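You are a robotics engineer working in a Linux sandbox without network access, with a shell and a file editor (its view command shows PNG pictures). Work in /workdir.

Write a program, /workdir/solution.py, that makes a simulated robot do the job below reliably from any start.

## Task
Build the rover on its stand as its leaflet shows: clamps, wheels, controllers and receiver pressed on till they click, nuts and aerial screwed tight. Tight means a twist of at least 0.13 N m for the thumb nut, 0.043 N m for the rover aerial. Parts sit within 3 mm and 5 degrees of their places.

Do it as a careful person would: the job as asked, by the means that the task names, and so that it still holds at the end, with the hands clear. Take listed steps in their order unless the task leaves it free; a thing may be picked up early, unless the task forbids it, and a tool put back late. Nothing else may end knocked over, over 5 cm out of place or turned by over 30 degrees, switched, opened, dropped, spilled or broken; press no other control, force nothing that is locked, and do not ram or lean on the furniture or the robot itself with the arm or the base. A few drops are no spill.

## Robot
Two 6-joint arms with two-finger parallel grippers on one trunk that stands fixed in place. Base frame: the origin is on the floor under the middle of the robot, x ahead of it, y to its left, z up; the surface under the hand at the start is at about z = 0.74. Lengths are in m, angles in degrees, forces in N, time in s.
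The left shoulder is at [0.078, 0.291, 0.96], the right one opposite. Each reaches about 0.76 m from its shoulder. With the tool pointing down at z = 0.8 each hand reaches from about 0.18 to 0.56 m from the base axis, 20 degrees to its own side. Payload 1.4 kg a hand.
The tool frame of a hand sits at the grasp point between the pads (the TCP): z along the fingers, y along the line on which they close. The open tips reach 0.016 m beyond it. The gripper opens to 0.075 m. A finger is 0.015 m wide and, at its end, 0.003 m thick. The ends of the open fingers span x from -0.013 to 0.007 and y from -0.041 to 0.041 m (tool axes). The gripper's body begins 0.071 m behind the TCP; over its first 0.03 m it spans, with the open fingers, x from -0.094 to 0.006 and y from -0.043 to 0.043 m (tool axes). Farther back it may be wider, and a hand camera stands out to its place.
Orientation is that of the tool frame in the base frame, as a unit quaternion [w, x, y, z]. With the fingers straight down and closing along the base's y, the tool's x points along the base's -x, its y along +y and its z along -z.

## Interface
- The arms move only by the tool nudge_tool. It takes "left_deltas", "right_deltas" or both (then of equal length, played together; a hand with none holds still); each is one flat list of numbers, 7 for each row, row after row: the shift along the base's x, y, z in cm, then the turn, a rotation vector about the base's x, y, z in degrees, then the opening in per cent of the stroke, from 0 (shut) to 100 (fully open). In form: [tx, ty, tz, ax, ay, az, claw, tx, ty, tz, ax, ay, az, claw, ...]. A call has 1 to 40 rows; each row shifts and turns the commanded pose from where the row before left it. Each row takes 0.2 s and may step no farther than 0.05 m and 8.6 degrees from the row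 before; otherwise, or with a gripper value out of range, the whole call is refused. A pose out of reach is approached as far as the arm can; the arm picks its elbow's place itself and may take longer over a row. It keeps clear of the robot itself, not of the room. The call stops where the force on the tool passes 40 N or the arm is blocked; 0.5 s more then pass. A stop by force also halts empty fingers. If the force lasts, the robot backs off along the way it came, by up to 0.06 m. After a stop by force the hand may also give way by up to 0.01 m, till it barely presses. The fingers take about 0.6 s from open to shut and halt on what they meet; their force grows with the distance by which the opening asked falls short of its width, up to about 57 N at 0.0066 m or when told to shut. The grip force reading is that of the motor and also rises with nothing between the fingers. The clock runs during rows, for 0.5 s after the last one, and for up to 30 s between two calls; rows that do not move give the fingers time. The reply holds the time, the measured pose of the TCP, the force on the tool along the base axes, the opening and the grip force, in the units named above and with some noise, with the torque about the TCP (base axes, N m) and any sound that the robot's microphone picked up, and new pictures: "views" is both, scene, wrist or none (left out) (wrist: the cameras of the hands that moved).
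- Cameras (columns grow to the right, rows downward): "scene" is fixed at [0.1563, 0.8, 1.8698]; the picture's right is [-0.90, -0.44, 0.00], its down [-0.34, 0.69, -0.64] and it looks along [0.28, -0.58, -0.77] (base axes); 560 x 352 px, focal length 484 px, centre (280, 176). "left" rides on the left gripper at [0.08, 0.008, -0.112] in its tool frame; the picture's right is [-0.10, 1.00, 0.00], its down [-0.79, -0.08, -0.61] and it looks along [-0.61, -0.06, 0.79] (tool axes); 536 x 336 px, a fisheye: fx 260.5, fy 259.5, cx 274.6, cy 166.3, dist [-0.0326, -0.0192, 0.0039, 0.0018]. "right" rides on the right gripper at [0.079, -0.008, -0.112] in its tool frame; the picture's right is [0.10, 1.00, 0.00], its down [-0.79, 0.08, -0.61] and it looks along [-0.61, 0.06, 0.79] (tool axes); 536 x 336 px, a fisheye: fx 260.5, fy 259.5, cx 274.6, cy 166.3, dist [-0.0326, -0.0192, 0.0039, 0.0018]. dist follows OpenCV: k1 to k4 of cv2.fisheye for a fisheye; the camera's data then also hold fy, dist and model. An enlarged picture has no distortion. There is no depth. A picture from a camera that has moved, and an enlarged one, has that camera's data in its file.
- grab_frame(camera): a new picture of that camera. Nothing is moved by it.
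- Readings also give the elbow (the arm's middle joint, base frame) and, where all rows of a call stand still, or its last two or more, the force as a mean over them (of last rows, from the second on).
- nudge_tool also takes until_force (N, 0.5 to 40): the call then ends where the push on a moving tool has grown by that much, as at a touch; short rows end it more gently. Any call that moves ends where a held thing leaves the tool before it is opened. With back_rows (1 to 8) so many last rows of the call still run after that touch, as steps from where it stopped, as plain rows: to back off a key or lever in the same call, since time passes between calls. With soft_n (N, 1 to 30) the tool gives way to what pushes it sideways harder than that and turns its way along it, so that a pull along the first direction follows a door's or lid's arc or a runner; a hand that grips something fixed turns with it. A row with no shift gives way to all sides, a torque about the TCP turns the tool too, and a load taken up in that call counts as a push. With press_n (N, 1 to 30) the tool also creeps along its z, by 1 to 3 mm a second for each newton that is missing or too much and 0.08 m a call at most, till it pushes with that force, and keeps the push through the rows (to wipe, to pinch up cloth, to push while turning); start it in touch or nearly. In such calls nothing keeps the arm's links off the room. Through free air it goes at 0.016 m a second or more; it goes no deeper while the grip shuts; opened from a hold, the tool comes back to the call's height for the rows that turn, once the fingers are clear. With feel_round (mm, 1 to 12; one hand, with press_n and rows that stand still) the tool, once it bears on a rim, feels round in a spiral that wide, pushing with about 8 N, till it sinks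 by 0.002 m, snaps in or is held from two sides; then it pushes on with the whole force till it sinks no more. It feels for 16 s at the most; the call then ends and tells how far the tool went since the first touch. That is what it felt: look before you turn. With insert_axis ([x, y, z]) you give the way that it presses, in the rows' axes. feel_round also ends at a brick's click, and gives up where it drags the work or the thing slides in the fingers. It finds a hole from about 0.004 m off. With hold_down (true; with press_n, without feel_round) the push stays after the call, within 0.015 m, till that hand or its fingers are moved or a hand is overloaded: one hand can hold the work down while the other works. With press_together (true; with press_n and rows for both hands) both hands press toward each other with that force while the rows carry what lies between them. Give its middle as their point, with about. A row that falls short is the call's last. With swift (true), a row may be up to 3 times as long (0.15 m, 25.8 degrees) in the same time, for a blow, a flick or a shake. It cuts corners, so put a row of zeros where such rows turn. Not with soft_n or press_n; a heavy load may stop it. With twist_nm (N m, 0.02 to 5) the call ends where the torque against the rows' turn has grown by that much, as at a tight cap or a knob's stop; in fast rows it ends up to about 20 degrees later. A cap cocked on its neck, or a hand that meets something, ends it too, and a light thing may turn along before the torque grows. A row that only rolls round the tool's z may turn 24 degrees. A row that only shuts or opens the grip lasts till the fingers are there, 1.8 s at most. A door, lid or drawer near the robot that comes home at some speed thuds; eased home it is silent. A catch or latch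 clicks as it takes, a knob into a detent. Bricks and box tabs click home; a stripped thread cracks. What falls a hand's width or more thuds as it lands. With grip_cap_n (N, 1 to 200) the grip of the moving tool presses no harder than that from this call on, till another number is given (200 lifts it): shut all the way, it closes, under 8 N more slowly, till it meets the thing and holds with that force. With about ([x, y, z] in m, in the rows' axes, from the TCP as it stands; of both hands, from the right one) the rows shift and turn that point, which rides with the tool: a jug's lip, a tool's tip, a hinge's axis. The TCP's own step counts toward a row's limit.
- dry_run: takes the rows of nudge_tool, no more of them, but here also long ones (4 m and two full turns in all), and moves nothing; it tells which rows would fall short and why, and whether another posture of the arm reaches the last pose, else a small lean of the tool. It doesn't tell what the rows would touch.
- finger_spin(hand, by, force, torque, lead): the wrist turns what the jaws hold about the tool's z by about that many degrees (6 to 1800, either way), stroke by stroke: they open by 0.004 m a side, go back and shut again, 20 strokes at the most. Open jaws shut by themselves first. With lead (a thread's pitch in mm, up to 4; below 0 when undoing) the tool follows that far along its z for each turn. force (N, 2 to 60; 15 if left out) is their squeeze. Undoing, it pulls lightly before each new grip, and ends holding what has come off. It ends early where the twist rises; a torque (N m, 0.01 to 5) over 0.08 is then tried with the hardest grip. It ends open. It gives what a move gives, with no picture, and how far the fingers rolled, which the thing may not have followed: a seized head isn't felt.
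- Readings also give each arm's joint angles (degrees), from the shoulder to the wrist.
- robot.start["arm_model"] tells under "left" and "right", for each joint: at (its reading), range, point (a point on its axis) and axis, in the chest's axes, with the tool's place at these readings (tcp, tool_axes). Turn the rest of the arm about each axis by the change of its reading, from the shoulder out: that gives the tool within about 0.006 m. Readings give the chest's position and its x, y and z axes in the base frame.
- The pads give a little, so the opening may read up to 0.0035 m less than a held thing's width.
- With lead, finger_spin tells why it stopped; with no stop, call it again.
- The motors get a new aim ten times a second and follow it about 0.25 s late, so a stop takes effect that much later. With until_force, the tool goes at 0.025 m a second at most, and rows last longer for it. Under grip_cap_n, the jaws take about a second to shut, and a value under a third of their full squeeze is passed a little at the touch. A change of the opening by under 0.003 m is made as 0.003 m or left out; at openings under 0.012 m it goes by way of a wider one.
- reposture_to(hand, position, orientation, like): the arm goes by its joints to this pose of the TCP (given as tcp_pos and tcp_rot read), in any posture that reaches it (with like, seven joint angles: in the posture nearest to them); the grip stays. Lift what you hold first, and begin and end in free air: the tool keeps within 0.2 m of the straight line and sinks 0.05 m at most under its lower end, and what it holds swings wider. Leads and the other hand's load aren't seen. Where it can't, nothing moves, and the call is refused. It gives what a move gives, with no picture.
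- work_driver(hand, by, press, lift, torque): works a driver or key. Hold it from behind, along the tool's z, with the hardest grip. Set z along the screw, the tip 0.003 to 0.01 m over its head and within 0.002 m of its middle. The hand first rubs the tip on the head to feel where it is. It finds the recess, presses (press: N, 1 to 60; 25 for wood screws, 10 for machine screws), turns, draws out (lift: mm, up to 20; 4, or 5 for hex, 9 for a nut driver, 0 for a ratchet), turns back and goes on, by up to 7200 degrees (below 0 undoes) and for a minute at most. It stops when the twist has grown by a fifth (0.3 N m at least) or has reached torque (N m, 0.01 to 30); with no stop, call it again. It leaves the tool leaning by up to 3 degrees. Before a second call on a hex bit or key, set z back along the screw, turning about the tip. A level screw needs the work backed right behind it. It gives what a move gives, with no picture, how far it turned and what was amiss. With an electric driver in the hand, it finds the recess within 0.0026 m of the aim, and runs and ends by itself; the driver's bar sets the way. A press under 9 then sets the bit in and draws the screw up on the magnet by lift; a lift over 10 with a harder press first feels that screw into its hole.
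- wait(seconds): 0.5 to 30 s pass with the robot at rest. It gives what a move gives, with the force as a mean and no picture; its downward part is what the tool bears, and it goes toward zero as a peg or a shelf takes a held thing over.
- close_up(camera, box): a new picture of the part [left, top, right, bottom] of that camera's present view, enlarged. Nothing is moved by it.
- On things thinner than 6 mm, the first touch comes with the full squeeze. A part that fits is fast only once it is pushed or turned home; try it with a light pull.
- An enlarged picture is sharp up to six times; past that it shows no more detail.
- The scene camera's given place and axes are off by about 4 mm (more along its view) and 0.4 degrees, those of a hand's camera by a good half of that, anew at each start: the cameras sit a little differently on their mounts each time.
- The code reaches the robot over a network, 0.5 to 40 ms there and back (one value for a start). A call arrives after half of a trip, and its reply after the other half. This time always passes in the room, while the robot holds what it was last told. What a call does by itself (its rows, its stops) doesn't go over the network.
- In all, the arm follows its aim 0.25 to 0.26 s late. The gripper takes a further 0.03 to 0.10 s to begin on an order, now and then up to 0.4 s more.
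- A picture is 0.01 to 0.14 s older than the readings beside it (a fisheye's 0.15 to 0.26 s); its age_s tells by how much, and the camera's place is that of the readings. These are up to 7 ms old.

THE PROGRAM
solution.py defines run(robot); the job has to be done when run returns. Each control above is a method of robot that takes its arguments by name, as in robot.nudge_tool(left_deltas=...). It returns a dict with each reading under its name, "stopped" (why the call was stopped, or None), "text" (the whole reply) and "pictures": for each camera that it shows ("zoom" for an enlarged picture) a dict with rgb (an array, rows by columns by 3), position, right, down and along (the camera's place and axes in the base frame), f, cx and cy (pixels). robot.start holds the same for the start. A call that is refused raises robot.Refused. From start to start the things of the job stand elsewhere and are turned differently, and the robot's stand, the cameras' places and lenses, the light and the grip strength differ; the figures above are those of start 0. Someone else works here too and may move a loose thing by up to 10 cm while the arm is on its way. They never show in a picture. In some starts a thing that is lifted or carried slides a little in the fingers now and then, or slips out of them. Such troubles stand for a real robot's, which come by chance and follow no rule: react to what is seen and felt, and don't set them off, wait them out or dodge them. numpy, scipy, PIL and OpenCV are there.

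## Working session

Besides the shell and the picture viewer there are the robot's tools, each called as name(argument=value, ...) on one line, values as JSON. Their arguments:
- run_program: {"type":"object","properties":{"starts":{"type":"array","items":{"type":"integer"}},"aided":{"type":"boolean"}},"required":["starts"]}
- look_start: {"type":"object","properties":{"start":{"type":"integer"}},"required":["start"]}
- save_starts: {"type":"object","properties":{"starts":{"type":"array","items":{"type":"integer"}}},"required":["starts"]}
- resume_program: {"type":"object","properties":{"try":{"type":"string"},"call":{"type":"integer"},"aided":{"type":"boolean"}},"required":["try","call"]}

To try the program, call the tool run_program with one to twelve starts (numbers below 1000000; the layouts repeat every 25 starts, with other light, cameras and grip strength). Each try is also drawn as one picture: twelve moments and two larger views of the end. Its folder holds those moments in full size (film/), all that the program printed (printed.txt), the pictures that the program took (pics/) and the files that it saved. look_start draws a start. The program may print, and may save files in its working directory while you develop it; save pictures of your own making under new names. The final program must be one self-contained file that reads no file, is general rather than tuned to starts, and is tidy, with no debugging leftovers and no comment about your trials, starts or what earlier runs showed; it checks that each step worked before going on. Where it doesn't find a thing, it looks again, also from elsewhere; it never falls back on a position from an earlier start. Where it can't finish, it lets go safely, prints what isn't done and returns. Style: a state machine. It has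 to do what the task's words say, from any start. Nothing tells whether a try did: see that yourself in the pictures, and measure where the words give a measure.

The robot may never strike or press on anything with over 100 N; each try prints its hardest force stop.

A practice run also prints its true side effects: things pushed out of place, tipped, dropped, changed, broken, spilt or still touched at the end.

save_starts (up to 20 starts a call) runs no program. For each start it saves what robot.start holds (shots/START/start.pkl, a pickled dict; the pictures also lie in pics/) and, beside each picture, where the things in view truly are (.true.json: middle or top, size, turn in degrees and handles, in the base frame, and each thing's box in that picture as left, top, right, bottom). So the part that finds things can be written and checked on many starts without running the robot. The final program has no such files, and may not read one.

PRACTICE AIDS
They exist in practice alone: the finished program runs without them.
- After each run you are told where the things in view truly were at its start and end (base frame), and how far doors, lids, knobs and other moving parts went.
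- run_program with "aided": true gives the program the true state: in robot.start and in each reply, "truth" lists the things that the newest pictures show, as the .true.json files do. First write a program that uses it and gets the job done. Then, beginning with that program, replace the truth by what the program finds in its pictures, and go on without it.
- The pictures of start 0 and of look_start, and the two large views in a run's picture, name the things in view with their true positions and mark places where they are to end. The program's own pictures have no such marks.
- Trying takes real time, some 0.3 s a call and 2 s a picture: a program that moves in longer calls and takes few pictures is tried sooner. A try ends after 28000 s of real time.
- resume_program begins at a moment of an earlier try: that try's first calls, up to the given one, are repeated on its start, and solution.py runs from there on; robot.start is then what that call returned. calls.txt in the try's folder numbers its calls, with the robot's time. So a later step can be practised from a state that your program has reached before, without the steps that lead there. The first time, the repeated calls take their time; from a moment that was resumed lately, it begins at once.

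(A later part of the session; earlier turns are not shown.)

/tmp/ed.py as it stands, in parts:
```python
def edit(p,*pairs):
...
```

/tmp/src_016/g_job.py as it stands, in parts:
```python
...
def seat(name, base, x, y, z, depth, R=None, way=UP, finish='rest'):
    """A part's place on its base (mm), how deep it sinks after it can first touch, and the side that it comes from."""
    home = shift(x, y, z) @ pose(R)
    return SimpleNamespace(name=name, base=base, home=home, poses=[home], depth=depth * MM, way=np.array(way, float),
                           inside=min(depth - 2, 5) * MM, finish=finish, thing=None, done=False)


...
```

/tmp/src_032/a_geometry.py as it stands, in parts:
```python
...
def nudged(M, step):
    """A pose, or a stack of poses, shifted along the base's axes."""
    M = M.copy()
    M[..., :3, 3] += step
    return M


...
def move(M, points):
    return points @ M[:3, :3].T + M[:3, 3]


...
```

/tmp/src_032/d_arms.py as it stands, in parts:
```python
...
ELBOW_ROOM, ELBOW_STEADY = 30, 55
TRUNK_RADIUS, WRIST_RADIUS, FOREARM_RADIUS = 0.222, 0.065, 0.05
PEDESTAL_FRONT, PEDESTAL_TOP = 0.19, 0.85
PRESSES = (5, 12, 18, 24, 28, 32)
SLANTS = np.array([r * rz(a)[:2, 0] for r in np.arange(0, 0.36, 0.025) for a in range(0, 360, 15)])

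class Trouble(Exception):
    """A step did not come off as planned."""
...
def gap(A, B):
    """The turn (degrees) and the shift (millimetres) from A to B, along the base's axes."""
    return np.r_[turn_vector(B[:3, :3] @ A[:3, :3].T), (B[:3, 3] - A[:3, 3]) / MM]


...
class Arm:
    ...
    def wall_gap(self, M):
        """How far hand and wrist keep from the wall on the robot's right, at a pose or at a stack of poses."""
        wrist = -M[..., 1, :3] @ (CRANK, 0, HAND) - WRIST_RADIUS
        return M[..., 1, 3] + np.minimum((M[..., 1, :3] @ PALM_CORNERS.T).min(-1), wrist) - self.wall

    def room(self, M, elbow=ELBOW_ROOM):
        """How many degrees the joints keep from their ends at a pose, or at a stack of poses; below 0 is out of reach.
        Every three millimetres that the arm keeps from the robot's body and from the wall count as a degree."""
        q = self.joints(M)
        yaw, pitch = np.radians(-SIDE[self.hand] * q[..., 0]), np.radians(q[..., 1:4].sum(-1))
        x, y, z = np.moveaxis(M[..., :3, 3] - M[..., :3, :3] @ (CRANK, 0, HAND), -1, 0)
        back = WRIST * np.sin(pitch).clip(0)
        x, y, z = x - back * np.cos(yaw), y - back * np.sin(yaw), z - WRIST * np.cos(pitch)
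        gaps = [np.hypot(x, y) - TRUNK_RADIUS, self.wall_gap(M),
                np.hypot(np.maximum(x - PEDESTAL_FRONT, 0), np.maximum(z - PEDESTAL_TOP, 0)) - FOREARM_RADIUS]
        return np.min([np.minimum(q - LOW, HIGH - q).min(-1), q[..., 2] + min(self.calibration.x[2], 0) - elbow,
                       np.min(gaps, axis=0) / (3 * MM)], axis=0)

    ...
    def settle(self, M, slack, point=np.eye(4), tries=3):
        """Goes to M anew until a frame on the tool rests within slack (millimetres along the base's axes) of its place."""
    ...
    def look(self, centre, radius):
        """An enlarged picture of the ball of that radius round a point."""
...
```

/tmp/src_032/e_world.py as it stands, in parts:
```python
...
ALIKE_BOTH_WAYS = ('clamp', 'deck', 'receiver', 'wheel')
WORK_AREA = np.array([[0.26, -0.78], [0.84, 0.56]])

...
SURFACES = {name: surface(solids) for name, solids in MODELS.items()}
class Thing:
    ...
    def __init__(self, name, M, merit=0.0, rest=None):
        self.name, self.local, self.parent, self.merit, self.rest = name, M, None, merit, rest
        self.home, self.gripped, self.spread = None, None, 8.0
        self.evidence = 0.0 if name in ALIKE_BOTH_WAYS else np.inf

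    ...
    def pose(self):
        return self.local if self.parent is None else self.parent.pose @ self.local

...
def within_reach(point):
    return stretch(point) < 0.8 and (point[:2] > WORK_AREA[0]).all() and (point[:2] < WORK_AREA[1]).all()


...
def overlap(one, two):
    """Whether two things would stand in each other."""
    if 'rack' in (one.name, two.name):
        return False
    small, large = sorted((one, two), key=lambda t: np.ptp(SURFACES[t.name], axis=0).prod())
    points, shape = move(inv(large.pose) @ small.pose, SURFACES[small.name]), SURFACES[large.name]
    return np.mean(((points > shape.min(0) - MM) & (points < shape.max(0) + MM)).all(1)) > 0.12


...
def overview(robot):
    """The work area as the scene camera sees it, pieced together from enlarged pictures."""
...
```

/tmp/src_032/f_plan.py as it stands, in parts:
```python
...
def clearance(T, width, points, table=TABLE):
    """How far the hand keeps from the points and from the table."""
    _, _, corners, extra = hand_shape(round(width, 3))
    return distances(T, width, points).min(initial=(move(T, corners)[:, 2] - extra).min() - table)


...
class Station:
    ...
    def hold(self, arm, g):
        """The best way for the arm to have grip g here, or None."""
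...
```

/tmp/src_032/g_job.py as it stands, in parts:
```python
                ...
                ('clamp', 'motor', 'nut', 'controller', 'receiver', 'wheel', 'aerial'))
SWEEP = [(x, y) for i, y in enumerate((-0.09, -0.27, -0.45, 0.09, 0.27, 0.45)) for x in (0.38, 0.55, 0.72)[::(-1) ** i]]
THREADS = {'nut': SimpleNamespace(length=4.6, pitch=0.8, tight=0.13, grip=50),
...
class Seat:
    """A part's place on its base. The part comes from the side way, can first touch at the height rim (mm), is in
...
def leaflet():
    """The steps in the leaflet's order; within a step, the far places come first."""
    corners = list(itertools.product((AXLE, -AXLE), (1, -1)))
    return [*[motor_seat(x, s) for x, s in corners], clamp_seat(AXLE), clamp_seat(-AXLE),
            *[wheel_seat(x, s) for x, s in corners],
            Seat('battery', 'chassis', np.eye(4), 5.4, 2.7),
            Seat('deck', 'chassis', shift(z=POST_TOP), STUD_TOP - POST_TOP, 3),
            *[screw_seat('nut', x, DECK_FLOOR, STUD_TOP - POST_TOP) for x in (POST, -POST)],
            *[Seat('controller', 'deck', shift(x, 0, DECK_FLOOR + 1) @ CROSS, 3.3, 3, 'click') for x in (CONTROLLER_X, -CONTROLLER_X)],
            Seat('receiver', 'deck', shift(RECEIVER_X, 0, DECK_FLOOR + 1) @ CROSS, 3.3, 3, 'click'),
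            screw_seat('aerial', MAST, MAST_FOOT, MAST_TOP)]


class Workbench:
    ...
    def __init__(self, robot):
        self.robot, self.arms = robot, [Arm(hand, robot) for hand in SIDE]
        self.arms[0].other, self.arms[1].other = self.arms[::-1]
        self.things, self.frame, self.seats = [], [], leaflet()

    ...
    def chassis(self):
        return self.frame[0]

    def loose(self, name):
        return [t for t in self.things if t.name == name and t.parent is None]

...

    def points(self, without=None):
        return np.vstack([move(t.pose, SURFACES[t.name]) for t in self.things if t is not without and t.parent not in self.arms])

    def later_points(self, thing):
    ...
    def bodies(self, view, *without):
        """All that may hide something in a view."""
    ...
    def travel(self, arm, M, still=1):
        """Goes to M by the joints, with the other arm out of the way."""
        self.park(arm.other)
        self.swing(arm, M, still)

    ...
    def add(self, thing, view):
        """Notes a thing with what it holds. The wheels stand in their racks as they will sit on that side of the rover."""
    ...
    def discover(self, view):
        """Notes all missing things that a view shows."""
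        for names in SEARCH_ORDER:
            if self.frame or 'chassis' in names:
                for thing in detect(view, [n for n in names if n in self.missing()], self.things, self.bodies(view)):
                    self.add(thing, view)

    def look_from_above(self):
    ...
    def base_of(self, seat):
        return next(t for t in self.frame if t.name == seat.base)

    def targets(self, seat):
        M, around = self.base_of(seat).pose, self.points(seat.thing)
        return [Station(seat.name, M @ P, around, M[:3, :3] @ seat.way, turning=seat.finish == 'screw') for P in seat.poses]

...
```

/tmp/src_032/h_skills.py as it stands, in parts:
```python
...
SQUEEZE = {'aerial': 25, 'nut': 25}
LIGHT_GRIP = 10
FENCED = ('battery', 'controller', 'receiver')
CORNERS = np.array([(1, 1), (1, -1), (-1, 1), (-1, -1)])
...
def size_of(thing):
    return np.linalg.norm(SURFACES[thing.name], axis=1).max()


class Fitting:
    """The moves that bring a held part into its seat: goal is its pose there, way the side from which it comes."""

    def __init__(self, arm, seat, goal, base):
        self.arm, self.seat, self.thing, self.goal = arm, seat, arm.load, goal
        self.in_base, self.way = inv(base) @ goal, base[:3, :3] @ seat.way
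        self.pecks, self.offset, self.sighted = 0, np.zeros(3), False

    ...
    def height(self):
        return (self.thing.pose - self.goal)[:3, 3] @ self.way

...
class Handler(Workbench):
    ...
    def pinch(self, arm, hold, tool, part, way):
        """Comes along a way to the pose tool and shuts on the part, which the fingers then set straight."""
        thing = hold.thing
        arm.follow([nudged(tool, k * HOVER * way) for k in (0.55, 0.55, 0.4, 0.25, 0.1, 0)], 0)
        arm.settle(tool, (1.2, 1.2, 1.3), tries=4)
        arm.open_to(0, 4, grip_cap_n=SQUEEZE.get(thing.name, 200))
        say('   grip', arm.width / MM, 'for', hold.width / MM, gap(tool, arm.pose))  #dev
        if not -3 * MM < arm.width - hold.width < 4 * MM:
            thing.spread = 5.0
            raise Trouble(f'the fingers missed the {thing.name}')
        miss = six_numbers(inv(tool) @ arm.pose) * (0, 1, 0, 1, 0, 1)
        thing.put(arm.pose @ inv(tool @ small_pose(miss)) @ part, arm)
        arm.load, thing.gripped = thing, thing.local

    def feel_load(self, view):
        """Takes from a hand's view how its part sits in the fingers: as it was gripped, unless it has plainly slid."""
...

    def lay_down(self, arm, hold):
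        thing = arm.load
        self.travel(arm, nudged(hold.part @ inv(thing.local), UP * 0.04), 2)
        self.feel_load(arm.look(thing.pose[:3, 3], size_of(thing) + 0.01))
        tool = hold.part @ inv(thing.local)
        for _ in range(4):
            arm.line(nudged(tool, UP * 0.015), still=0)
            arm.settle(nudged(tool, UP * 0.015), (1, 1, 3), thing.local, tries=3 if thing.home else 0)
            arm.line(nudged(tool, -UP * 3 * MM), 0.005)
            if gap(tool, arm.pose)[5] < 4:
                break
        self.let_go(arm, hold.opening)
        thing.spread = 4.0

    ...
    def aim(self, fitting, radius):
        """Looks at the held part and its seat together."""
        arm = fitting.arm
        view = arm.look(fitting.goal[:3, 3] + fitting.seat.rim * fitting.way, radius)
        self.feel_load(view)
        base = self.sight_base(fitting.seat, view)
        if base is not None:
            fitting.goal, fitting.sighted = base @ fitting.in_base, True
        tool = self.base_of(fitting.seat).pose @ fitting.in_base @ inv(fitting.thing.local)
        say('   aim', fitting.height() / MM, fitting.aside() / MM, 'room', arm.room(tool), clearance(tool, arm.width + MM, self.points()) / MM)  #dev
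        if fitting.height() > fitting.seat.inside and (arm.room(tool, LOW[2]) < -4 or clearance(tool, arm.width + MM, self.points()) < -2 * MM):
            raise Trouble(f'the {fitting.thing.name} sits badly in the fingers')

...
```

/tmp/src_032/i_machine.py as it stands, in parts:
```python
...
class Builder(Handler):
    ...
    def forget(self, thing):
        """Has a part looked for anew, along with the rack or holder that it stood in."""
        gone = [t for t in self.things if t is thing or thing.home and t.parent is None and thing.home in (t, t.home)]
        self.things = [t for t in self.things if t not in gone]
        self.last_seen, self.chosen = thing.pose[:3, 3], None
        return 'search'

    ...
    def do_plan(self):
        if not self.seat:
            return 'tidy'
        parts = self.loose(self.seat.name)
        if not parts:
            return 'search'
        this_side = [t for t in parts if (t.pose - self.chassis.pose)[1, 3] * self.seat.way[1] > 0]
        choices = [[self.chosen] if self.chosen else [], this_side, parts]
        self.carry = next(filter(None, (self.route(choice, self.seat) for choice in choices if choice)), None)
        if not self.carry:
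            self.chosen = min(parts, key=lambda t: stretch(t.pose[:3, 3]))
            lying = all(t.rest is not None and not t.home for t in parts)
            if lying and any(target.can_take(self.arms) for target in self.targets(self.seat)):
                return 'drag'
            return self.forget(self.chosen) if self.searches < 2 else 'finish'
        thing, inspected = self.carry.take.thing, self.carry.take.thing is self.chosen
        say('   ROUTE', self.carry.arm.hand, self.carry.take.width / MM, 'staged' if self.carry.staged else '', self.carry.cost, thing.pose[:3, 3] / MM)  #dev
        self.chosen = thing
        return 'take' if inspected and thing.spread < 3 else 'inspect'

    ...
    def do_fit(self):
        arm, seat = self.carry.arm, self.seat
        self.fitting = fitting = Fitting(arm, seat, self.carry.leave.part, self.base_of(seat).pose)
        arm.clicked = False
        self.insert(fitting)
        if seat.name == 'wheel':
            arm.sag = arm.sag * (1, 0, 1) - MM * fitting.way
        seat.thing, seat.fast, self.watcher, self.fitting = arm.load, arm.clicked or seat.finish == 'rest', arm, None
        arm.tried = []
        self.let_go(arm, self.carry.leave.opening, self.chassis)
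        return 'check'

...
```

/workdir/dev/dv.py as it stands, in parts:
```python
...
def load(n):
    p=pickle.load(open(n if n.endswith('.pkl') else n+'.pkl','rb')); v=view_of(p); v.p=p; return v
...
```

```bash
cd /workdir; sed -n 150,290p src/d_arms.py; cat dev/full.py; cat /tmp/q.py; cat dev/ed.py; cat dev/harness.py | head -80
```

```text
    def come_to_rest(self):
        """Stretched far out, an arm goes on moving after its call has ended; this waits until it stands."""
        for _ in range(4 if self.q[2] < ELBOW_STEADY else 0):
            before = self.read
            self.send([], 1)
            if np.abs(gap(before, self.read)[3:]).max() < 1:
                break

    def allow_for(self, miss):
        self.sag = np.clip(self.sag + 0.4 * miss, -2.5 * MM, 2.5 * MM)

    def settle(self, M, slack, point=np.eye(4), tries=3):
        """Goes to M anew until a frame on the tool rests within slack (millimetres along the base's axes) of its place."""
        for _ in range(tries):
            self.come_to_rest()
            miss = (M @ point - self.pose @ point)[:3, 3]
            if (np.abs(miss) < np.array(slack) * MM).all():
                break
            self.allow_for(miss)
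            self.line(M, still=0)

    def motions(self, M, point):
        """How each joint moves a point on the tool, which stands at M."""
        at = inv(self.calibration.ends()[0]) @ pose(None, point)
        return joint_motions(self.hand, self.joints(M) + self.calibration.offsets(self.play), at)

    def pushing(self, M, force, point, twist=0.0):
        """The aim that makes the soft joints, held at M, press with force (N) at point and twist about the vertical."""
        motions = self.motions(M, point)
        torques = motions[3:].T @ np.asarray(force, float) * MM * 180 / np.pi + motions[2] * twist
        return forward(self.hand, self.joints(M) + torques / STIFFNESS)

    def straightest(self, M, push, point, force):
        """A force with that part along push, slanted no more than is needed to keep the wrist's lag behind its aim
        moderate and the aim within the joints' ranges; and the share by which it still goes beyond that."""
        motions = self.motions(M, point)
        forces = force * (push + SLANTS @ square_to(push))
        bends = forces @ motions[3:] * MM * 180 / np.pi / STIFFNESS
        q = self.joints(M) + bends
        shares = np.max([np.linalg.norm(bends @ motions[:3].T, axis=1) / MOST_LAG, np.linalg.norm(forces, axis=1) / MOST_FORCE,
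                         1 + np.maximum(LOW - q, q - HIGH).max(1).clip(0) / 6], axis=0)
        return forces[shares.argmin()], shares.min() - 1

    def lean_on(self, M, force, point, steps=2, still=1):
        """Leans, held at the tool pose M, with a force at a point."""
        way = gap(self.aim, self.pushing(M, force, point))
        return self.send([beyond(self.aim, way * k / steps) for k in range(1, steps + 1)], still)

    def press(self, M, push, point, forces=PRESSES):
        """Presses at a point along the direction push, ever harder, until something clicks. Each press eases off
        within its call, since an arm that ends a call far behind its aim counts as blocked."""
        light = forces[0] * push
        self.lean_on(M, light, point)
        for force, excess in (self.straightest(M, push, point, f) for f in forces[1:]):
            if self.clicked or excess > 0.7 or np.linalg.norm(np.cross(gap(M, self.pose)[3:], push)) > 7:
                break
            if self.send([self.pushing(M, light + k * (force - light), point) for k in (0.25, 0.5, 0.7, 0.85, 1, 1, 1, 0.6, 0.25, 0)]):
                break
            say('     press', force, excess, gap(M, self.pose), self.force)  #dev
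        self.lean_on(M, 0.5 * push, point, steps=3)

    def open_to(self, width, still=2, **options):
        self.claw = float(np.clip(100 * width / STROKE, 0, 100))
        self.send([], still, **options)

    def look(self, centre, radius):
        """An enlarged picture of the ball of that radius round a point."""
        self.come_to_rest()
        p = move(inv(self.pose @ self.calibration.mount @ self.mount), np.asarray(centre, float))
        angle, half = np.arctan2(np.hypot(p[0], p[1]), p[2]), self.lens['f'] * np.arctan(radius / np.linalg.norm(p))
        uv = self.lens['f'] * angle * (1 - 0.04 * angle ** 2) * p[:2] / (np.hypot(p[0], p[1]) + 1e-9)
        half = np.clip(half, 42, 166)
        uv = np.clip(uv + (self.lens['cx'], self.lens['cy']), half, np.array([536, 336]) - half)
        reply = self.robot.close_up(camera=self.hand, box=[int(v) for v in (*(uv - half), *(uv + half))])
        view = view_of(reply['pictures']['zoom'])
        view.arm, view.q, view.play, view.read, view.width = self, self.q, self.play, self.read, self.width
        view.local = inv(self.read) @ view.pose
        view.pose, view.tool = self.calibration.camera(view), inv(self.calibration.mount @ view.local)
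        return view


class Calibration:
    """What one arm misreads: six joint offsets, its base's pose, a turn of its camera and a shift of its tool."""

    def __init__(self, hand):
        self.hand, self.sights, self.x, self.camera_shift = hand, [], np.zeros(18), np.zeros(3)
        self.pivot, hidden = pose(None, forward(hand, HOME)[:3, 3]), np.eye(18)
        hidden[9:12, :6] = -joint_motions(hand, HOME, self.pivot)[3:]
        spread = hidden * [1, 0.8, 0.8, 3.5, 2.5, 3, 0.7, 0.7, 0.05, 10, 10, 5, 0.25, 0.25, 0.25, 1, 1, 2]
        self.covariance = spread @ spread.T
        self.prior = np.linalg.inv(self.covariance)

    def offsets(self, play):
        return self.x[:6] + np.r_[play, np.zeros(5)]

    def ends(self):
        """The errors of base and tool, as motions."""
        return self.pivot @ small_pose(self.x[6:12]) @ inv(self.pivot), shift(*self.x[15:])

    @property
    def mount(self):
        """The camera's error, as a motion in the tool's frame."""
        return pose(turn_matrix(self.x[12:15])) @ pose(None, self.camera_shift)

    def tool(self, state):
        """The true pose that goes with a reading."""
        base, tool = self.ends()
        return base @ forward(self.hand, state.q + self.offsets(state.play)) @ inv(forward(self.hand, state.q)) @ state.read @ tool

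    def camera(self, view):
        return self.tool(view) @ self.mount @ view.local

    def slopes(self, view, frame):
        """How a thing at frame seems to move in the view for each number, and the noise that no number explains."""
        tool = inv(frame) @ self.tool(view)
        J = -np.c_[joint_motions(self.hand, view.q + self.offsets(view.play), inv(self.ends()[0]) @ frame),
                   carry_over(inv(frame) @ self.pivot), carry_over(tool)]
        return J, 0.003 * np.outer(J[:, 0], J[:, 0]) + doubt([0.06, 0.06, 0.06, 0.3, 0.3, 0.3], tool)

    def doubt(self, view, frame):
        """The covariance of where the view shows a thing that stands at frame."""
        J, noise = self.slopes(view, frame)
        return J @ self.covariance @ J.T + noise

    def add(self, view, frame, fit):
        """Learns from the sight of a thing whose place is known."""
        sight = SimpleNamespace(q=view.q, play=view.play, read=view.read, local=view.local, frame=frame, pose=fit.pose,
                                covariance=np.linalg.inv(fit.information + 1e-3 * np.eye(6)))
        self.sights = self.sights[:8] + self.sights[8:][-14:] + [sight]
        for _ in range(3 if len(self.sights) < 8 else 1):
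            information, pull = self.prior.copy(), -self.prior @ self.x
            for sight in self.sights:
                J, noise = self.slopes(sight, sight.frame)
                miss = six_numbers(inv(sight.frame) @ self.camera(sight) @ sight.pose)
                noise = noise + sight.covariance
                odd = miss @ np.linalg.solve(noise + J @ self.covariance @ J.T, miss)
                weight = np.linalg.inv(noise) / max(1.0, odd / 15)
                information += J.T @ weight @ J
                pull += J.T @ weight @ miss
            self.covariance = np.linalg.inv(information)
            self.x = self.x + self.covariance @ pull
import sys; sys.path.insert(0,'/workdir/dev')
from harness import *
from i_machine import *
ONLY={}
def run(robot):
    choose,finish=Builder.do_choose,Builder.do_finish
    def do_choose(self):
        for i,s in enumerate(self.seats): s.done|=i not in ONLY.get(start_no()%25,range(18))
        return choose(self)
    def do_finish(self):
        if self.seat and not self.seat.done and self.seat.name!='deck':
            say('SKIPPED',self.seats.index(self.seat),self.seat.name); print('SKIPPED',self.seats.index(self.seat),self.seat.name)
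            self.seat.done=True; self.visits=self.setbacks=0
            if any(a.load for a in self.arms): finish(self)
            return 'choose'
        return finish(self)
    Builder.do_choose,Builder.do_finish=do_choose,do_finish
    begin(robot,Builder).run()
import sys; sys.path.insert(0,'/workdir/dev')
from plan import *
np.set_printoptions(precision=1,suppress=True,linewidth=170)
def ck(run,s,call,state='*'):
    f=sorted(glob.glob(f'/workdir/runs/{run}_start{s}/ck/{call:04d}_{state}.pkl'))[-1]; return pickle.load(open(f,'rb'))
def edit(p,*pairs):
    p='/workdir/src/'+p; s=open(p).read()
    for a,b in pairs:
        if isinstance(a,tuple):
            i=s.index(a[0]); j=s.index(a[1],i) if a[1] else len(s); s=s[:i]+b+s[j:]
        else:
            assert s.count(a)==1,(s.count(a),a); s=s.replace(a,b)
    open(p,'w').write(s)
"""Development only: traces, checkpoints."""
import re,sys,os,pickle,time,builtins,json
sys.path.insert(0,'/workdir/src'); sys.path.insert(0,'/workdir/dev')
from dv import *
class Link:
    def __init__(s,robot,calls=0): s.robot=robot; s.calls=calls; s.start=robot.start; s.Refused=robot.Refused; s.t=robot.start['t']; s.log=[]
    def __getattr__(s,name):
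        if name.startswith('__'): raise AttributeError(name)
        def call(**k):
            r=getattr(s.robot,name)(**k); s.calls+=1; s.t=r.get('t',s.t)
            if r.get('stopped'): say('   !',name,'stopped:',r.get('stopped'))
            for line in str(r.get('text','')).split('\n'):
                bare=re.sub(r'[-\d.]+','#',line)[:200]
                if not re.match('t:|left|right|chest|truth|stopped|stops so|# times',bare): say('   TEXT',line[:300])
            if r.get('truth'): H.truth=r['truth']
            return r
        return call
    def __reduce__(s): return (int,(s.calls,))
H=SimpleNamespace(truth=[],lines=set(),link=None,n=0,pictures=True)
def say(*a):
    with open('log.txt','a') as f: print(f'[{H.link.calls} {H.link.t:.0f}s]' if H.link else '',*[np.round(x,2) if isinstance(x,(float,np.ndarray,np.floating)) else x for x in a],file=f)
def trace(tag,view,fit,solids,others,guess,sure=0.0):
    H.n+=1; name=f'{H.link.calls:04d}_{tag}' if H.link else f'x{H.n}_{tag}'
    while os.path.exists(f'tr/{name}.jpg'): name=name[:4]+'x'+name[4:]
    d=gap_(view.pose@guess,view.pose@fit.pose)
    say('  see',tag,'found',fit.found,'sure',sure,'surprise',round(fit.surprise,1),'moved',d)
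    if H.pictures:
        os.makedirs('tr',exist_ok=True)
        Image.fromarray(draw(view,[(solids,fit.pose)],others,scale=1,text=f'{name} {fit.found:.2f}')).save(f'tr/{name}.jpg',quality=88)
        pickle.dump(dict(rgb=view.rgb,f=view.f,centre=view.centre,pose=view.pose,fit=fit.pose,guess=guess,tool=getattr(view,'tool',None),width=getattr(view,'width',None)),open(f'tr/{name}.pkl','wb'))
def gap_(A,B): return np.r_[turn_vector(B[:3,:3]@A[:3,:3].T),(B[:3,3]-A[:3,3])/MM]
def keep(name,x): pickle.dump(x,open(name+'.pkl','wb'))
def checkpoint(job,label):
    os.makedirs('ck',exist_ok=True); pickle.dump(job,open(f'ck/{H.link.calls:04d}_{label}.pkl','wb'))
builtins.say,builtins.trace,builtins.keep,builtins.checkpoint=say,trace,keep,checkpoint
def start_no(): return int(os.getcwd().split('_start')[1].split('_')[0].split('/')[0])
def truth(*names):
    for t in H.truth:
        if any(n in str(t.get('name')) for n in names): say('   TRUTH',{k:v for k,v in t.items() if k not in('size','box','handles','boxes')})
def begin(robot,cls):
    """A fresh job, or the one saved at the moment that this run resumes from."""
    if robot.start['t']>0:
        best=None
        for f in sorted(glob.glob('/workdir/runs/*/ck/*.pkl'),key=os.path.getmtime):
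            if f.split('/')[3].split('_start')[1].split('_')[0]==os.getcwd().split('_start')[1].split('_')[0] and f.split('/')[3][:3]+'/'+f.split('/')[-1][:4] in open('/workdir/dev/resume.txt').read().split(): best=f
        job=pickle.load(open(best,'rb')); H.link=Link(robot,job.robot); job.robot=H.link
        for a in job.arms: a.robot=H.link
        say('resumed',best)
        return job
    H.link=Link(robot); return cls(H.link)
```

```bash
cd /workdir; cat src/b_models.py; cat dev/plan.py; cat dev/build.py; cat dev/resume.txt
```

```text
from a_geometry import *  #dev


# ---------------------------------------------------------------- solid models

class Solid:
    """A convex body between two matching polygons. An unseen one only hides and blocks."""

    def __init__(self, lower, upper, paint, seen=True):
        lower, upper = np.array(lower, float) * MM, np.array(upper, float) * MM
        n = len(lower)
        i = np.arange(n)
        j = (i + 1) % n
        self.corners = np.vstack([lower, upper])
        self.centre = self.corners.mean(0)
        self.radius = np.linalg.norm(self.corners - self.centre, axis=1).max()
        caps = [np.cross(p - p.mean(0), p[j] - p.mean(0)).sum(0) for p in (lower, upper)]
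        normals = np.vstack([caps, np.cross(upper[j] - lower, upper - lower[j])])
        normals /= np.linalg.norm(normals, axis=1)[:, None]
        anchors = np.vstack([lower[0], upper[0], lower])
        self.normals = normals * np.sign(((anchors - self.centre) * normals).sum(1))[:, None]
        self.offsets = (anchors * self.normals).sum(1)
        self.edges = np.vstack([np.c_[i, j, 0 * i, 2 + i], np.c_[n + i, n + j, 0 * i + 1, 2 + i],
                                np.c_[j, n + j, 2 + i, 2 + j]])
        self.sharp = (normals[self.edges[:, 2]] * normals[self.edges[:, 3]]).sum(1) ** 2 < 0.72
        self.paint, self.seen = paint, seen

    def moved(self, M):
        return Solid(*np.split(move(M, self.corners) / MM, 2), self.paint, self.seen)


def span(half, at=0.0):
    return at - half, at + half


def taper(lower, upper, zs, paint, seen=True):
    """A body between two upright rectangles, each given as (xs, ys)."""
    rings = [[(xs[0], ys[0], z), (xs[1], ys[0], z), (xs[1], ys[1], z), (xs[0], ys[1], z)]
             for (xs, ys), z in zip((lower, upper), zs)]
    return Solid(*rings, paint, seen)


def box(xs, ys, zs, paint, seen=True):
    return taper((xs, ys), (xs, ys), zs, paint, seen)


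def rod(radii, zs, paint, x=0.0, sides=24, seen=True):
    a = np.arange(sides) * 2 * np.pi / sides
    rings = [np.c_[x + r * np.cos(a), r * np.sin(a), 0 * a + z] for r, z in zip(np.broadcast_to(radii, 2), zs)]
    return Solid(*rings, paint, seen)


def fence(x, inner, outer, zs, paint, y=0.0):
    return ([box(span(outer[0], x), (y + s * inner[1], y + s * outer[1]), zs, paint) for s in (-1, 1)]
            + [box((x + s * inner[0], x + s * outer[0]), span(outer[1], y), zs, paint) for s in (-1, 1)])


AXLE, POST, POST_TOP, STUD_TOP, SOCKET_TOP = 62.1, 43.55, 33.2, 44.9, 20.35
WALL_INSIDE, WALL_TOP = 49.3, 15.6
DECK_FLOOR, MAST, MAST_FOOT, MAST_TOP = 3.0, 73.1, 8.2, 14.7
CONTROLLER_X, RECEIVER_X = 15.95, -71.45


def chassis_model():
    solids = [box(span(91.8), span(52.07), (-2.6, 0), 'dark'), box((-92, -88.3), span(51.9), (0, 6.4), 'orange'),
              *fence(0, (35.5, 18), (37.7, 20.2), (0, 5.4), 'dark')]
    for s in (-1, 1):
        wall = (s * WALL_INSIDE, s * 52.07)
        solids += [box(span(AXLE - 4.6), wall, (0, WALL_TOP), 'dark'),
                   *fence(s * AXLE, (7.46, 3.1), (10.04, 6.04), (0, SOCKET_TOP), 'dark'),
                   rod(4.55, (0, POST_TOP), 'brass', s * POST, 6),
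                   rod(2.5, (POST_TOP, STUD_TOP - 1.5), 'steel', s * POST),
                   rod((2.5, 1.5), (STUD_TOP - 1.5, STUD_TOP), 'steel', s * POST),
                   box(span(25.9), (s * 52.7, s * 59.9), (-32.5, 4.7), 'wood'),
                   box((s * 92.2, s * 98.4), span(16.9), (-32.5, 4.7), 'wood')]
        for e in (-1, 1):
            solids += [box((e * (AXLE + 4.6), e * 88), wall, (0, WALL_TOP), 'dark'),
                       box(span(4.6, e * AXLE), wall, (0, 5), 'dark')]
            solids += [box((e * AXLE + k * 10.43, e * AXLE + k * 13), (s * 6.5, s * WALL_INSIDE), (0, 7), 'dark')
                       for k in (-1, 1)]
    return solids


MODELS = {
    'chassis': chassis_model(),
    'motor': [rod((9, 10), (-28.5, -27.5), 'black'), rod(10, (-27.5, -24.7), 'black'), rod(10, (-24.7, -19.6), 'steel'),
              rod(10, (-19.6, -9.7), 'red'), rod(10, (-9.7, -3.6), 'steel'),
              box(span(9.7), span(9.7), (-3.6, 12.85), 'brass'), rod(3.5, (12.85, 18.1), 'brass'),
              rod(2.5, (18.1, 27), 'steel'), rod((2.5, 1.5), (27, 28.5), 'steel')],
    'clamp': [box(span(37.6), span(8), (0, 8.8), 'orange'), box(span(3), span(7), (-10.7, 0), 'orange'),
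              taper((span(1.85), span(5.85)), (span(3), span(7)), (-11.9, -10.7), 'orange')],
    'wheel': [rod(27.7, span(7.95), 'black', sides=48), rod(19.6, span(9.9), 'yellow', sides=36),
              rod(2.6, (-9.92, -5), 'hole'), *[rod((26.8, 25.85), (s * 7.95, s * 9.88), 'black', sides=48) for s in (-1, 1)]],
    'battery': [box(span(35.15), span(17.5), (0, 18.85), 'blue')],
    'deck': [box(span(88), span(26), (0, DECK_FLOOR), 'blue'),
             *[box(span(88), (s * 23.7, s * 26), (DECK_FLOOR, 9.5), 'blue') for s in (-1, 1)],
             *[s for x in (CONTROLLER_X, -CONTROLLER_X) for s in fence(x, (11.35, 15.85), (13.6, 18.1), (DECK_FLOOR, 7.3), 'blue')],
             *fence(RECEIVER_X, (10.85, 17.3), (13.05, 19.55), (DECK_FLOOR, 7.3), 'blue'),
             *[rod(3, (0.01, DECK_FLOOR + 0.01), 'hole', s * POST) for s in (-1, 1)],
             rod(6.5, (DECK_FLOOR, MAST_FOOT), 'brass', MAST, 6), rod(2.5, (MAST_FOOT, MAST_TOP - 1.5), 'steel', MAST),
             rod((2.5, 1.5), (MAST_TOP - 1.5, MAST_TOP), 'steel', MAST)],
    'nut': [rod(9.92, (3.2, 13.1), 'red'), rod(6.2, (0, 3.2), 'red'), rod(2.8, (1, 13.12), 'hole')],
    'controller': [box(span(15.45), span(10.75), (0, 7.4), 'red'), box(span(13.45), span(9.8), (7.4, 8.7), 'steel'),
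                   *[box(span(0.47, 3.71 * k), span(9.8), (8.7, 16.1), 'steel') for k in np.arange(-3.5, 4)]],
    'receiver': [box(span(17.1), span(11), (0, 13.7), 'dark'), box((-15.1, 6.05), span(9.1), (13.7, 13.72), 'white')],
    'aerial': [rod(6.3, (0, 28.7), 'black'), rod((6.3, 4.25), (28.7, 34.2), 'black'), rod((4.25, 3.5), (34.2, 77.6), 'black'),
               rod((3.5, 2.35), (77.6, 80), 'black')],
    'holder': [box(span(21.8), span(21.8), (0, 3.3), 'wood'), *fence(0, (8.3, 8.3), (13.4, 13.4), (3.3, 13.7), 'wood')],
    'rack': [box((-33, 139), span(48), (0, 5), 'wood'), *fence(73, (8.3, 4.4), (15, 11), (5, 16.7), 'wood'),
             rod(2.2, (5, 14), 'wood', 122, 8),
             *[s for y in (-26, 26) for s in fence(0, (22, 11.5), (25.5, 15), (5, 10), 'wood', y)]],
}
CONTENTS = {'rack': [('wheel', pose(rx(-90), (0, y * MM, 33 * MM))) for y in (-26, 26)],
            'holder': [('aerial', shift(z=3.3))]}

FINGER = [((-5.6, 6), (0, 2.8), 16), ((-22, 6), (0, 6.4), -5.5), ((-40.5, 6), (0.85, 15.8), -30),
          ((-94, 6), (3, 27), -70)]
PALM = [box((-100, 6.5), span(45), (-102, -70), 'finger', False),
        box((-100, -14), span(30), (-200, -102), 'finger', False),
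        box((-14, 80), span(14), (-136, -124), 'finger', False),
        box(span(14, 84), span(22), (-132, -104), 'finger', False)]
PALM_CORNERS = np.vstack([s.corners for s in PALM])


@functools.lru_cache(64)
def fingers(width, paint='finger'):
    """The two fingers in the tool's frame, at an opening given in metres."""
    sides = [[((xs, [s * (y + width / MM / 2) for y in ys]), z) for xs, ys, z in FINGER] for s in (-1, 1)]
    return [taper(a[0], b[0], (a[1], b[1]), paint, b[1] > -40) for rings in sides for a, b in zip(rings, rings[1:])]
from harness import *
from i_machine import *
import g_job
builtins.say=lambda *a:None
class Fake:
    def __init__(s,n): s.start=pickle.load(open(f'/workdir/shots/{n}/start.pkl','rb'))
def world(n):
    cks=sorted(glob.glob(f'/workdir/runs/{os.environ.get("RUN","020")}_start{n}/ck/*_choose.pkl'))
    if cks:
        w=pickle.load(open(cks[0],'rb'))
        for a in w.arms: a.tried=[]; a.adrift=False; a.rows=0; a.wall=w.chassis.pose[1,3]-WALL_BESIDE_CHASSIS
        w.seats=leaflet()
        for t in w.things:
            if t.name in KINDS and t.rest is not None and not t.home: t.rest=KINDS[t.name].rests[0]
        return w
    f=f'/tmp/world{n}.pkl'
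    if os.path.exists(f): return pickle.load(open(f,'rb'))
    w=Builder(Fake(n)); w.park=lambda a:None
    rgb,ff,c,P=pickle.load(open(sorted(glob.glob(f'/workdir/runs/*_start{n}/overview.pkl'))[-1],'rb'))
    g_job.overview=lambda r:View(rgb,ff,c,P); builtins.keep=lambda *a:None
    t0=time.time(); w.look_from_above(); print('survey',time.time()-t0,w.missing()); del w.park; w.robot=None
    for a in w.arms: a.robot=None
    pickle.dump(w,open(f,'wb')); return w
def desc(T): return f"lean{np.degrees(np.arccos(-T[2,2])):3.0f} az{heading(T[:,2]):4.0f}"
def frc(a,T,push,pt):
    F=[(f,a.straightest(T,push,pt,f)) for f in PRESSES]; F=[(f,np.linalg.norm(np.cross(v,push))/f) for f,(v,e) in F if e<=0.7] or [(0,0)]
    return f'{max([0]+[f for f,s in F if s<0.01])}/{F[-1][0]}N@{F[-1][1]:.2f}'
def bd(w,t):
    d=best_drag(w.arms,t,w.points(t),w.later_points(t)); print('   force',d and d[2]); return d and (d[0],d[1][0],d[1][-1])
def tidy(w):
    tried=[]
    while 1:
        t0=time.time()
        parts=[t for t in w.things if t.name in GRIPS and t.rest is not None and t.name!='wheel']
        t=next((t for t in sorted(parts,key=lambda t:stretch(t.pose[:3,3])) if tried.count(t.name)<4 and w.awkward(t)),None)
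        if t is None: print(f'tidy done {time.time()-t0:.1f}s'); return
        tried.append(t.name); d=bd(w,t)
        print(f' TIDY {t.name} {np.round(t.pose[:2,3]*1000)} {time.time()-t0:.1f}s',d and f'{d[0].hand[0]} {desc(d[1])} {desc(d[2])} {np.round((d[2]-d[1])[:2,3]*1000)}',flush=True)
        if d: t.put(nudged(t.pose,(d[2]-d[1])[:3,3]))
        else: tried+=[t.name]*4
if __name__=='__main__':
  for n in sys.argv[1:]:
    w=world(int(n)); print('start',n,w.chassis.pose[:2,3]*1000)
    w.seats=leaflet()
    for p in w.seats[:int(os.environ.get('UPTO',99))]:
        t0=time.time(); line=''; ts=w.loose(p.name)
        if not ts: print(p.name,'missing'); continue
        for k in range(4):
            c=w.route(ts,p)
            if c is None:
                t=ts[0]; d=bd(w,t); line+=f' DRAG{t.pose[:2,3]*1000}'
                if d is None: line+=' NONE'; break
                t.put(nudged(t.pose,(d[2]-d[1])[:3,3])); line+=f' {d[0].hand[0]} {desc(d[1])} {(d[2]-d[1])[:2,3]*1000}'; continue
            t=c.take.thing; ts=[t]
            line+=f" | {c.arm.hand[0]} w{c.take.width*1000:.0f} {desc(c.take.tool)} > {desc(c.leave.tool)} {'stage' if c.staged else 'fit'} {c.cost:.1f}"
            t.put(c.leave.part); t.home=None; t.rest=KINDS[t.name].rests[0]
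            if not c.staged: break
        t.put(w.base_of(p).pose@p.home,w.chassis)
        p.done=True
        if p.name=='deck': w.frame.append(t)
        if p.finish=='squeeze':
            t1=time.time(); t.put(w.chassis.pose@nudged(p.home,MM*p.way),w.chassis); hub=p.home[:3,3]+11*MM*p.way
            V=list(itertools.islice(vices(w.arms,w.chassis.pose,hub,w.points()),3))
            for a,T,o in V[:1]:
                L=inv(w.chassis.pose)@T
                line+=f' VICE{len(V)} {a.hand[0]} {desc(T)} yaw{heading(T[:,1])-90:.0f} tilt{np.degrees(T[2,1]):.0f} o{o*1000:.0f} at{np.round((move(L,np.array([0,0,.016]))-hub)*1000)} room{a.room(T):.0f} {time.time()-t1:.1f}s'
            if not V: line+=' NOVICE'
            t.put(w.chassis.pose@p.home,w.chassis)
        if p.finish in('poke','click','squeeze'):
            way=w.chassis.pose[:3,:3]@p.way; pt=t.pose[:3,3]+way*(move(pose(t.pose[:3,:3]),SURFACES[t.name])@way).max()
            k=next(pokes(w.arms,pt,-way,w.points(t),26),None); line+=' poke '+(f'{k[0].hand[0]} {desc(k[1])} {frc(*k,-way,pt)}' if k else 'NONE')
            if c and p.finish=='click': line+=' hand '+frc(c.arm,c.leave.tool,-way,t.pose[:3,3])
        if p.finish=='screw':
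            a,T=best_arc(w.arms,Station(p.name,t.pose,w.points(t),UP)); line+=f' arc {a and a.hand[0]} {15*len(T)-15} {len(T) and desc(T[0])}'
        print(f'{p.name:10s}{time.time()-t0:4.1f}s',line,flush=True)
import glob,re,sys
parts=[]
for f in sorted(glob.glob('/workdir/src/[a-z]_*.py')):
    parts.append(''.join(l for l in open(f) if not l.rstrip().endswith('#dev')).strip('\n'))
open(sys.argv[1],'w').write('\n\n\n'.join(parts)+'\n')
017/0167
025/0184
```

```bash
cd /workdir; cat runs/03[12]_start*/log.txt runs/029_start*/log.txt | grep '   grip' | python -c "
import sys,re,numpy as np
R=[]
for l in sys.stdin:
    v=[float(x) for x in re.findall(r'-?\d+\.?\d*(?:e-?\d+)?',l.split('grip')[1])]
    if len(v)==8: R.append(v)
R=np.array(R); m=np.abs(R[:,5:]).max(1); print(len(R),np.percentile(m,[50,90,99,100]))
np.set_printoptions(precision=1,suppress=True); print(R[m>3.5])
"; grep -n "gripped" src/*.py
```

```text
535 [ 0.98    1.766   3.2662 15.46  ]
[[ 0.   8.8 -0.6 -2.1  0.2  5.8 -0.2 15.3]
 [ 0.   8.8  0.4 -2.1  0.2  6.4  0.5 15.5]
 [ 8.2  8.8  0.5 -1.6  0.2  4.3  0.4  4.7]
 [ 7.9  8.8  0.  -0.9 -0.2  2.  -0.8  3.7]
 [18.9 19.8 -0.2  0.1  0.1  0.3 -1.6 -3.5]]
src/e_world.py:53:        self.home, self.gripped, self.spread = None, None, 8.0
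src/h_skills.py:260:        arm.load, thing.gripped = thing, thing.local
src/h_skills.py:263:        """Takes from a hand's view how its part sits in the fingers: as it was gripped, unless it has plainly slid."""
src/h_skills.py:265:        at, pitch = inv(thing.gripped) @ pose(None, PAD), 1 if thing.name in THREADS else 3
src/h_skills.py:266:        best = self.sight(thing, view, arm.pose @ thing.gripped, doubt([0.7, pitch, 0.7, 1, 0.5, 1], at), 15)
src/h_skills.py:272:                    best, thing.gripped = slid, inv(arm.pose) @ slid[0]
```

```bash
cd /workdir/dev; cat > /tmp/e1.py <<'EOF'
from ed import edit
edit('g_job.py',
("""    def points(self, without=None):
        return np.vstack([move(t.pose, SURFACES[t.name]) for t in self.things if t is not without and t.parent not in self.arms])
""","""    def points(self, *without):
        return np.vstack([move(t.pose, SURFACES[t.name]) for t in self.things if t not in without and t.parent not in self.arms])

    def stuck(self, name):
        \"\"\"The parts of a kind that were left askew on their seats, to be taken anew.\"\"\"
        return [t for t in self.loose(name) if t.rest is None]
"""),
("self.base_of(seat).pose, self.points(seat.thing)\n","self.base_of(seat).pose, self.points(seat.thing, *self.stuck(seat.name))\n"),
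("Seat('battery', 'chassis', np.eye(4), 5.4, 2.7)","Seat('battery', 'chassis', np.eye(4), 5.4, 3.7)"),
("self.things, self.frame, self.seats = [], [], leaflet()","self.things, self.frame, self.refuted, self.seats = [], [], [], leaflet()"),
("""self.things, self.bodies(view)):
                    self.add(thing, view)""","""self.things, self.bodies(view)):
                    if not any(t.name == thing.name and overlap(t, thing) and thing.merit < t.merit + 0.1 for t in self.refuted):
                        self.add(thing, view)"""),
("for x in (0.38, 0.55, 0.72)[::(-1) ** i]]","for x in (0.34, 0.53, 0.72)[::(-1) ** i]]"),
)
edit('e_world.py',
("WORK_AREA = np.array([[0.26, -0.78]","WORK_AREA = np.array([[0.19, -0.78]"),
('''    """Whether two things would stand in each other."""''','''    """Whether two things would stand in each other. A part that is plainly seen may lie partly under the chassis."""'''),
("""    return np.mean(((points > shape.min(0) - MM) & (points < shape.max(0) + MM)).all(1)) > 0.12""",
"""    share = np.mean(((points > shape.min(0) - MM) & (points < shape.max(0) + MM)).all(1))
    return share > (0.6 if large.name == 'chassis' and small.merit > 0.5 else 0.12)"""),
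)
edit('i_machine.py',
("""        parts = self.loose(self.seat.name)
        if not parts:""","""        parts = self.stuck(self.seat.name) or self.loose(self.seat.name)
        if not parts:"""),
("""        self.things = [t for t in self.things if t not in gone]
""","""        self.things = [t for t in self.things if t not in gone]
        self.refuted += [t for t in gone if t.spread > 5 and t.merit < 0.45 and not t.home]
"""),
("Fitting(arm, seat, self.carry.leave.part, self.base_of(seat).pose)","Fitting(arm, seat, self.carry.leave, self.base_of(seat).pose)"),
)
edit('h_skills.py',
("""    def __init__(self, arm, seat, goal, base):
        self.arm, self.seat, self.thing, self.goal = arm, seat, arm.load, goal
        self.in_base, self.way = inv(base) @ goal, base[:3, :3] @ seat.way
""","""    def __init__(self, arm, seat, hold, base):
        self.arm, self.seat, self.thing, self.goal = arm, seat, arm.load, hold.part
        self.in_base, self.in_hand, self.way = inv(base) @ hold.part, inv(hold.tool) @ hold.part, base[:3, :3] @ seat.way
"""),
("""        if fitting.height() > fitting.seat.inside and (arm.room(tool, LOW[2]) < -4 or clearance(tool, arm.width + MM, self.points()) < -2 * MM):
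""","""        cramped = arm.room(tool, LOW[2]) < -4 or clearance(tool, arm.width + MM, self.points()) < -2 * MM
        tipped = fitting.seat.name in FENCED and np.linalg.norm(gap(fitting.in_hand, fitting.thing.local)[:3]) > MOST_SLIDE
        if fitting.height() > fitting.seat.inside and (cramped or tipped):
"""),
("LIGHT_GRIP = 10\n","LIGHT_GRIP, MOST_SLIDE = 10, 13\n"),
("""        arm.settle(tool, (1.2, 1.2, 1.3), tries=4)
""","""        arm.settle(tool, (1.2, 1.2, 1.3), tries=4)
        if np.abs(gap(tool, arm.pose)[3:]).max() > 7:
            raise Trouble(f'the hand does not get to the {thing.name}')
"""),
("""    def lay_down(self, arm, hold):
        thing = arm.load
        self.travel(arm, nudged(hold.part @ inv(thing.local), UP * 0.04), 2)
        self.feel_load(arm.look(thing.pose[:3, 3], size_of(thing) + 0.01))
        tool = hold.part @ inv(thing.local)
""","""    def resting_tool(self, arm, hold):
        \"\"\"The tool's pose for laying its part down: with the part level, unless it has slid too far for that.\"\"\"
        local, shape = arm.load.local, SURFACES[arm.load.name]
        tool = hold.part @ inv(local)
        if arm.load.home or arm.room(tool, LOW[2]) > -2 and clearance(tool, arm.width, self.points()) > -2 * MM:
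            return tool
        return nudged(hold.tool, UP * (move(hold.part, shape)[:, 2].min() - move(hold.tool @ local, shape)[:, 2].min()))

    def lay_down(self, arm, hold):
        thing = arm.load
        self.travel(arm, nudged(self.resting_tool(arm, hold), UP * 0.04), 2)
        self.feel_load(arm.look(thing.pose[:3, 3], size_of(thing) + 0.01))
        tool = self.resting_tool(arm, hold)
"""),
)
edit('d_arms.py',
("""    def room(self, M, elbow=ELBOW_ROOM):""","""    def clutter_gap(self, M):
        \"\"\"How far the hand's body keeps from the things that stand on the robot's left, beyond the work area.\"\"\"
        corners = M[..., :3, :3] @ PALM_CORNERS.T + M[..., :3, 3:]
        return np.maximum(self.wall + BENCH_WIDTH - corners[..., 1, :], corners[..., 2, :] - TABLE - CLUTTER_HEIGHT).min(-1)

    def room(self, M, elbow=ELBOW_ROOM):"""),
("from the robot's body and from the wall count","from the robot's body and from the room count"),
("TRUNK_RADIUS, self.wall_gap(M),","TRUNK_RADIUS, self.wall_gap(M), self.clutter_gap(M),"),
("PEDESTAL_FRONT, PEDESTAL_TOP = 0.19, 0.85\n","PEDESTAL_FRONT, PEDESTAL_TOP = 0.19, 0.85\nBENCH_WIDTH, CLUTTER_HEIGHT = 1.08, 0.05\n"),
)
EOF
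python /tmp/e1.py; grep -n "^TABLE\|TABLE =" ../src/*.py; grep -n "within_reach\|WORK_AREA" ../src/*.py
```

```text
../src/a_geometry.py:19:TABLE = 0.74
../src/e_world.py:26:WORK_AREA = np.array([[0.19, -0.78], [0.84, 0.56]])
../src/e_world.py:77:def within_reach(point):
../src/e_world.py:78:    return stretch(point) < 0.8 and (point[:2] > WORK_AREA[0]).all() and (point[:2] < WORK_AREA[1]).all()
../src/e_world.py:98:        if areas[0] < area < areas[1] and within_reach(point):
../src/e_world.py:161:    corners = np.array([(x, y, TABLE) for x in WORK_AREA[:, 0] for y in WORK_AREA[:, 1]])
../src/f_plan.py:339:            if free and within_reach(middle + 1.2 * way) and gain > -0.3:
```

```bash
cd /workdir/dev; cat > /tmp/e2.py <<'EOF'
from ed import edit
edit('f_plan.py',
("if free and within_reach(middle + 1.2 * way) and gain > -0.3:","if free and within_reach(middle + 1.2 * way) and (way[0] > 0 or middle[0] + 1.2 * way[0] > 0.27) and gain > -0.3:"),
)
EOF
python /tmp/e2.py; ls ../runs/032_start22 ../runs/032_start22/ck | head -40; ls ../runs/032_start16/ck | head -30; ls ../runs/032_start22/tr | grep round | head -40 | tr '\n' ' '; python -c "
import pickle;print(pickle.load(open('/workdir/runs/032_start22/overview.pkl','rb'))[0].shape)"; ls ../shots
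```

```text
../runs/032_start22:
calls.txt
ck
film
film.png
log.txt
overview.pkl
overview21.pkl
pics
printed.txt
solution.py
tr

../runs/032_start22/ck:
0000_survey.pkl
0008_calibrate.pkl
0083_choose.pkl
0083_inspect.pkl
0083_plan.pkl
0083_tidy.pkl
0085_plan.pkl
0085_take.pkl
0093_fit.pkl
0114_check.pkl
0115_accept.pkl
0115_choose.pkl
0115_inspect.pkl
0115_plan.pkl
0117_plan.pkl
0117_take.pkl
0125_fit.pkl
0145_check.pkl
0146_accept.pkl
0146_choose.pkl
0146_inspect.pkl
0146_plan.pkl
0148_plan.pkl
0148_take.pkl
0157_fit.pkl
0174_check.pkl
0000_survey.pkl
0012_calibrate.pkl
0063_drag.pkl
0063_tidy.pkl
0065_drag.pkl
0065_plan.pkl
0065_tidy.pkl
0073_search.pkl
0094_drag.pkl
0094_plan.pkl
0094_tidy.pkl
0099_search.pkl
0101_drag.pkl
0101_plan.pkl
0101_tidy.pkl
0107_search.pkl
0128_drag.pkl
0128_plan.pkl
0128_tidy.pkl
0133_search.pkl
0135_drag.pkl
0135_plan.pkl
0135_tidy.pkl
0141_search.pkl
0161_drag.pkl
0161_plan.pkl
0161_tidy.pkl
0166_search.pkl
0168_drag.pkl
0168_plan.pkl
0052_round.jpg 0052_round.pkl 0055_round.jpg 0055_round.pkl 0058_round.jpg 0058_round.pkl 0061_round.jpg 0061_round.pkl 0063_round.jpg 0063_round.pkl 0065_round.jpg 0065_round.pkl 0068_round.jpg 0068_round.pkl 0071_round.jpg 0071_round.pkl 0074_round.jpg 0074_round.pkl 0076_round.jpg 0076_round.pkl 0080_round.jpg 0080_round.pkl 0083_round.jpg 0083_round.pkl 0780_round.jpg 0780_round.pkl 0789_round.jpg 0789_round.pkl 0791_round.jpg 0791_round.pkl 0794_round.jpg 0794_round.pkl 0797_round.jpg 0797_round.pkl 0800_round.jpg 0800_round.pkl 0802_round.jpg 0802_round.pkl 0804_round.jpg 0804_round.pkl (575, 1125, 3)
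0
1
10
11
2
3
4
5
6
7
8
9
```

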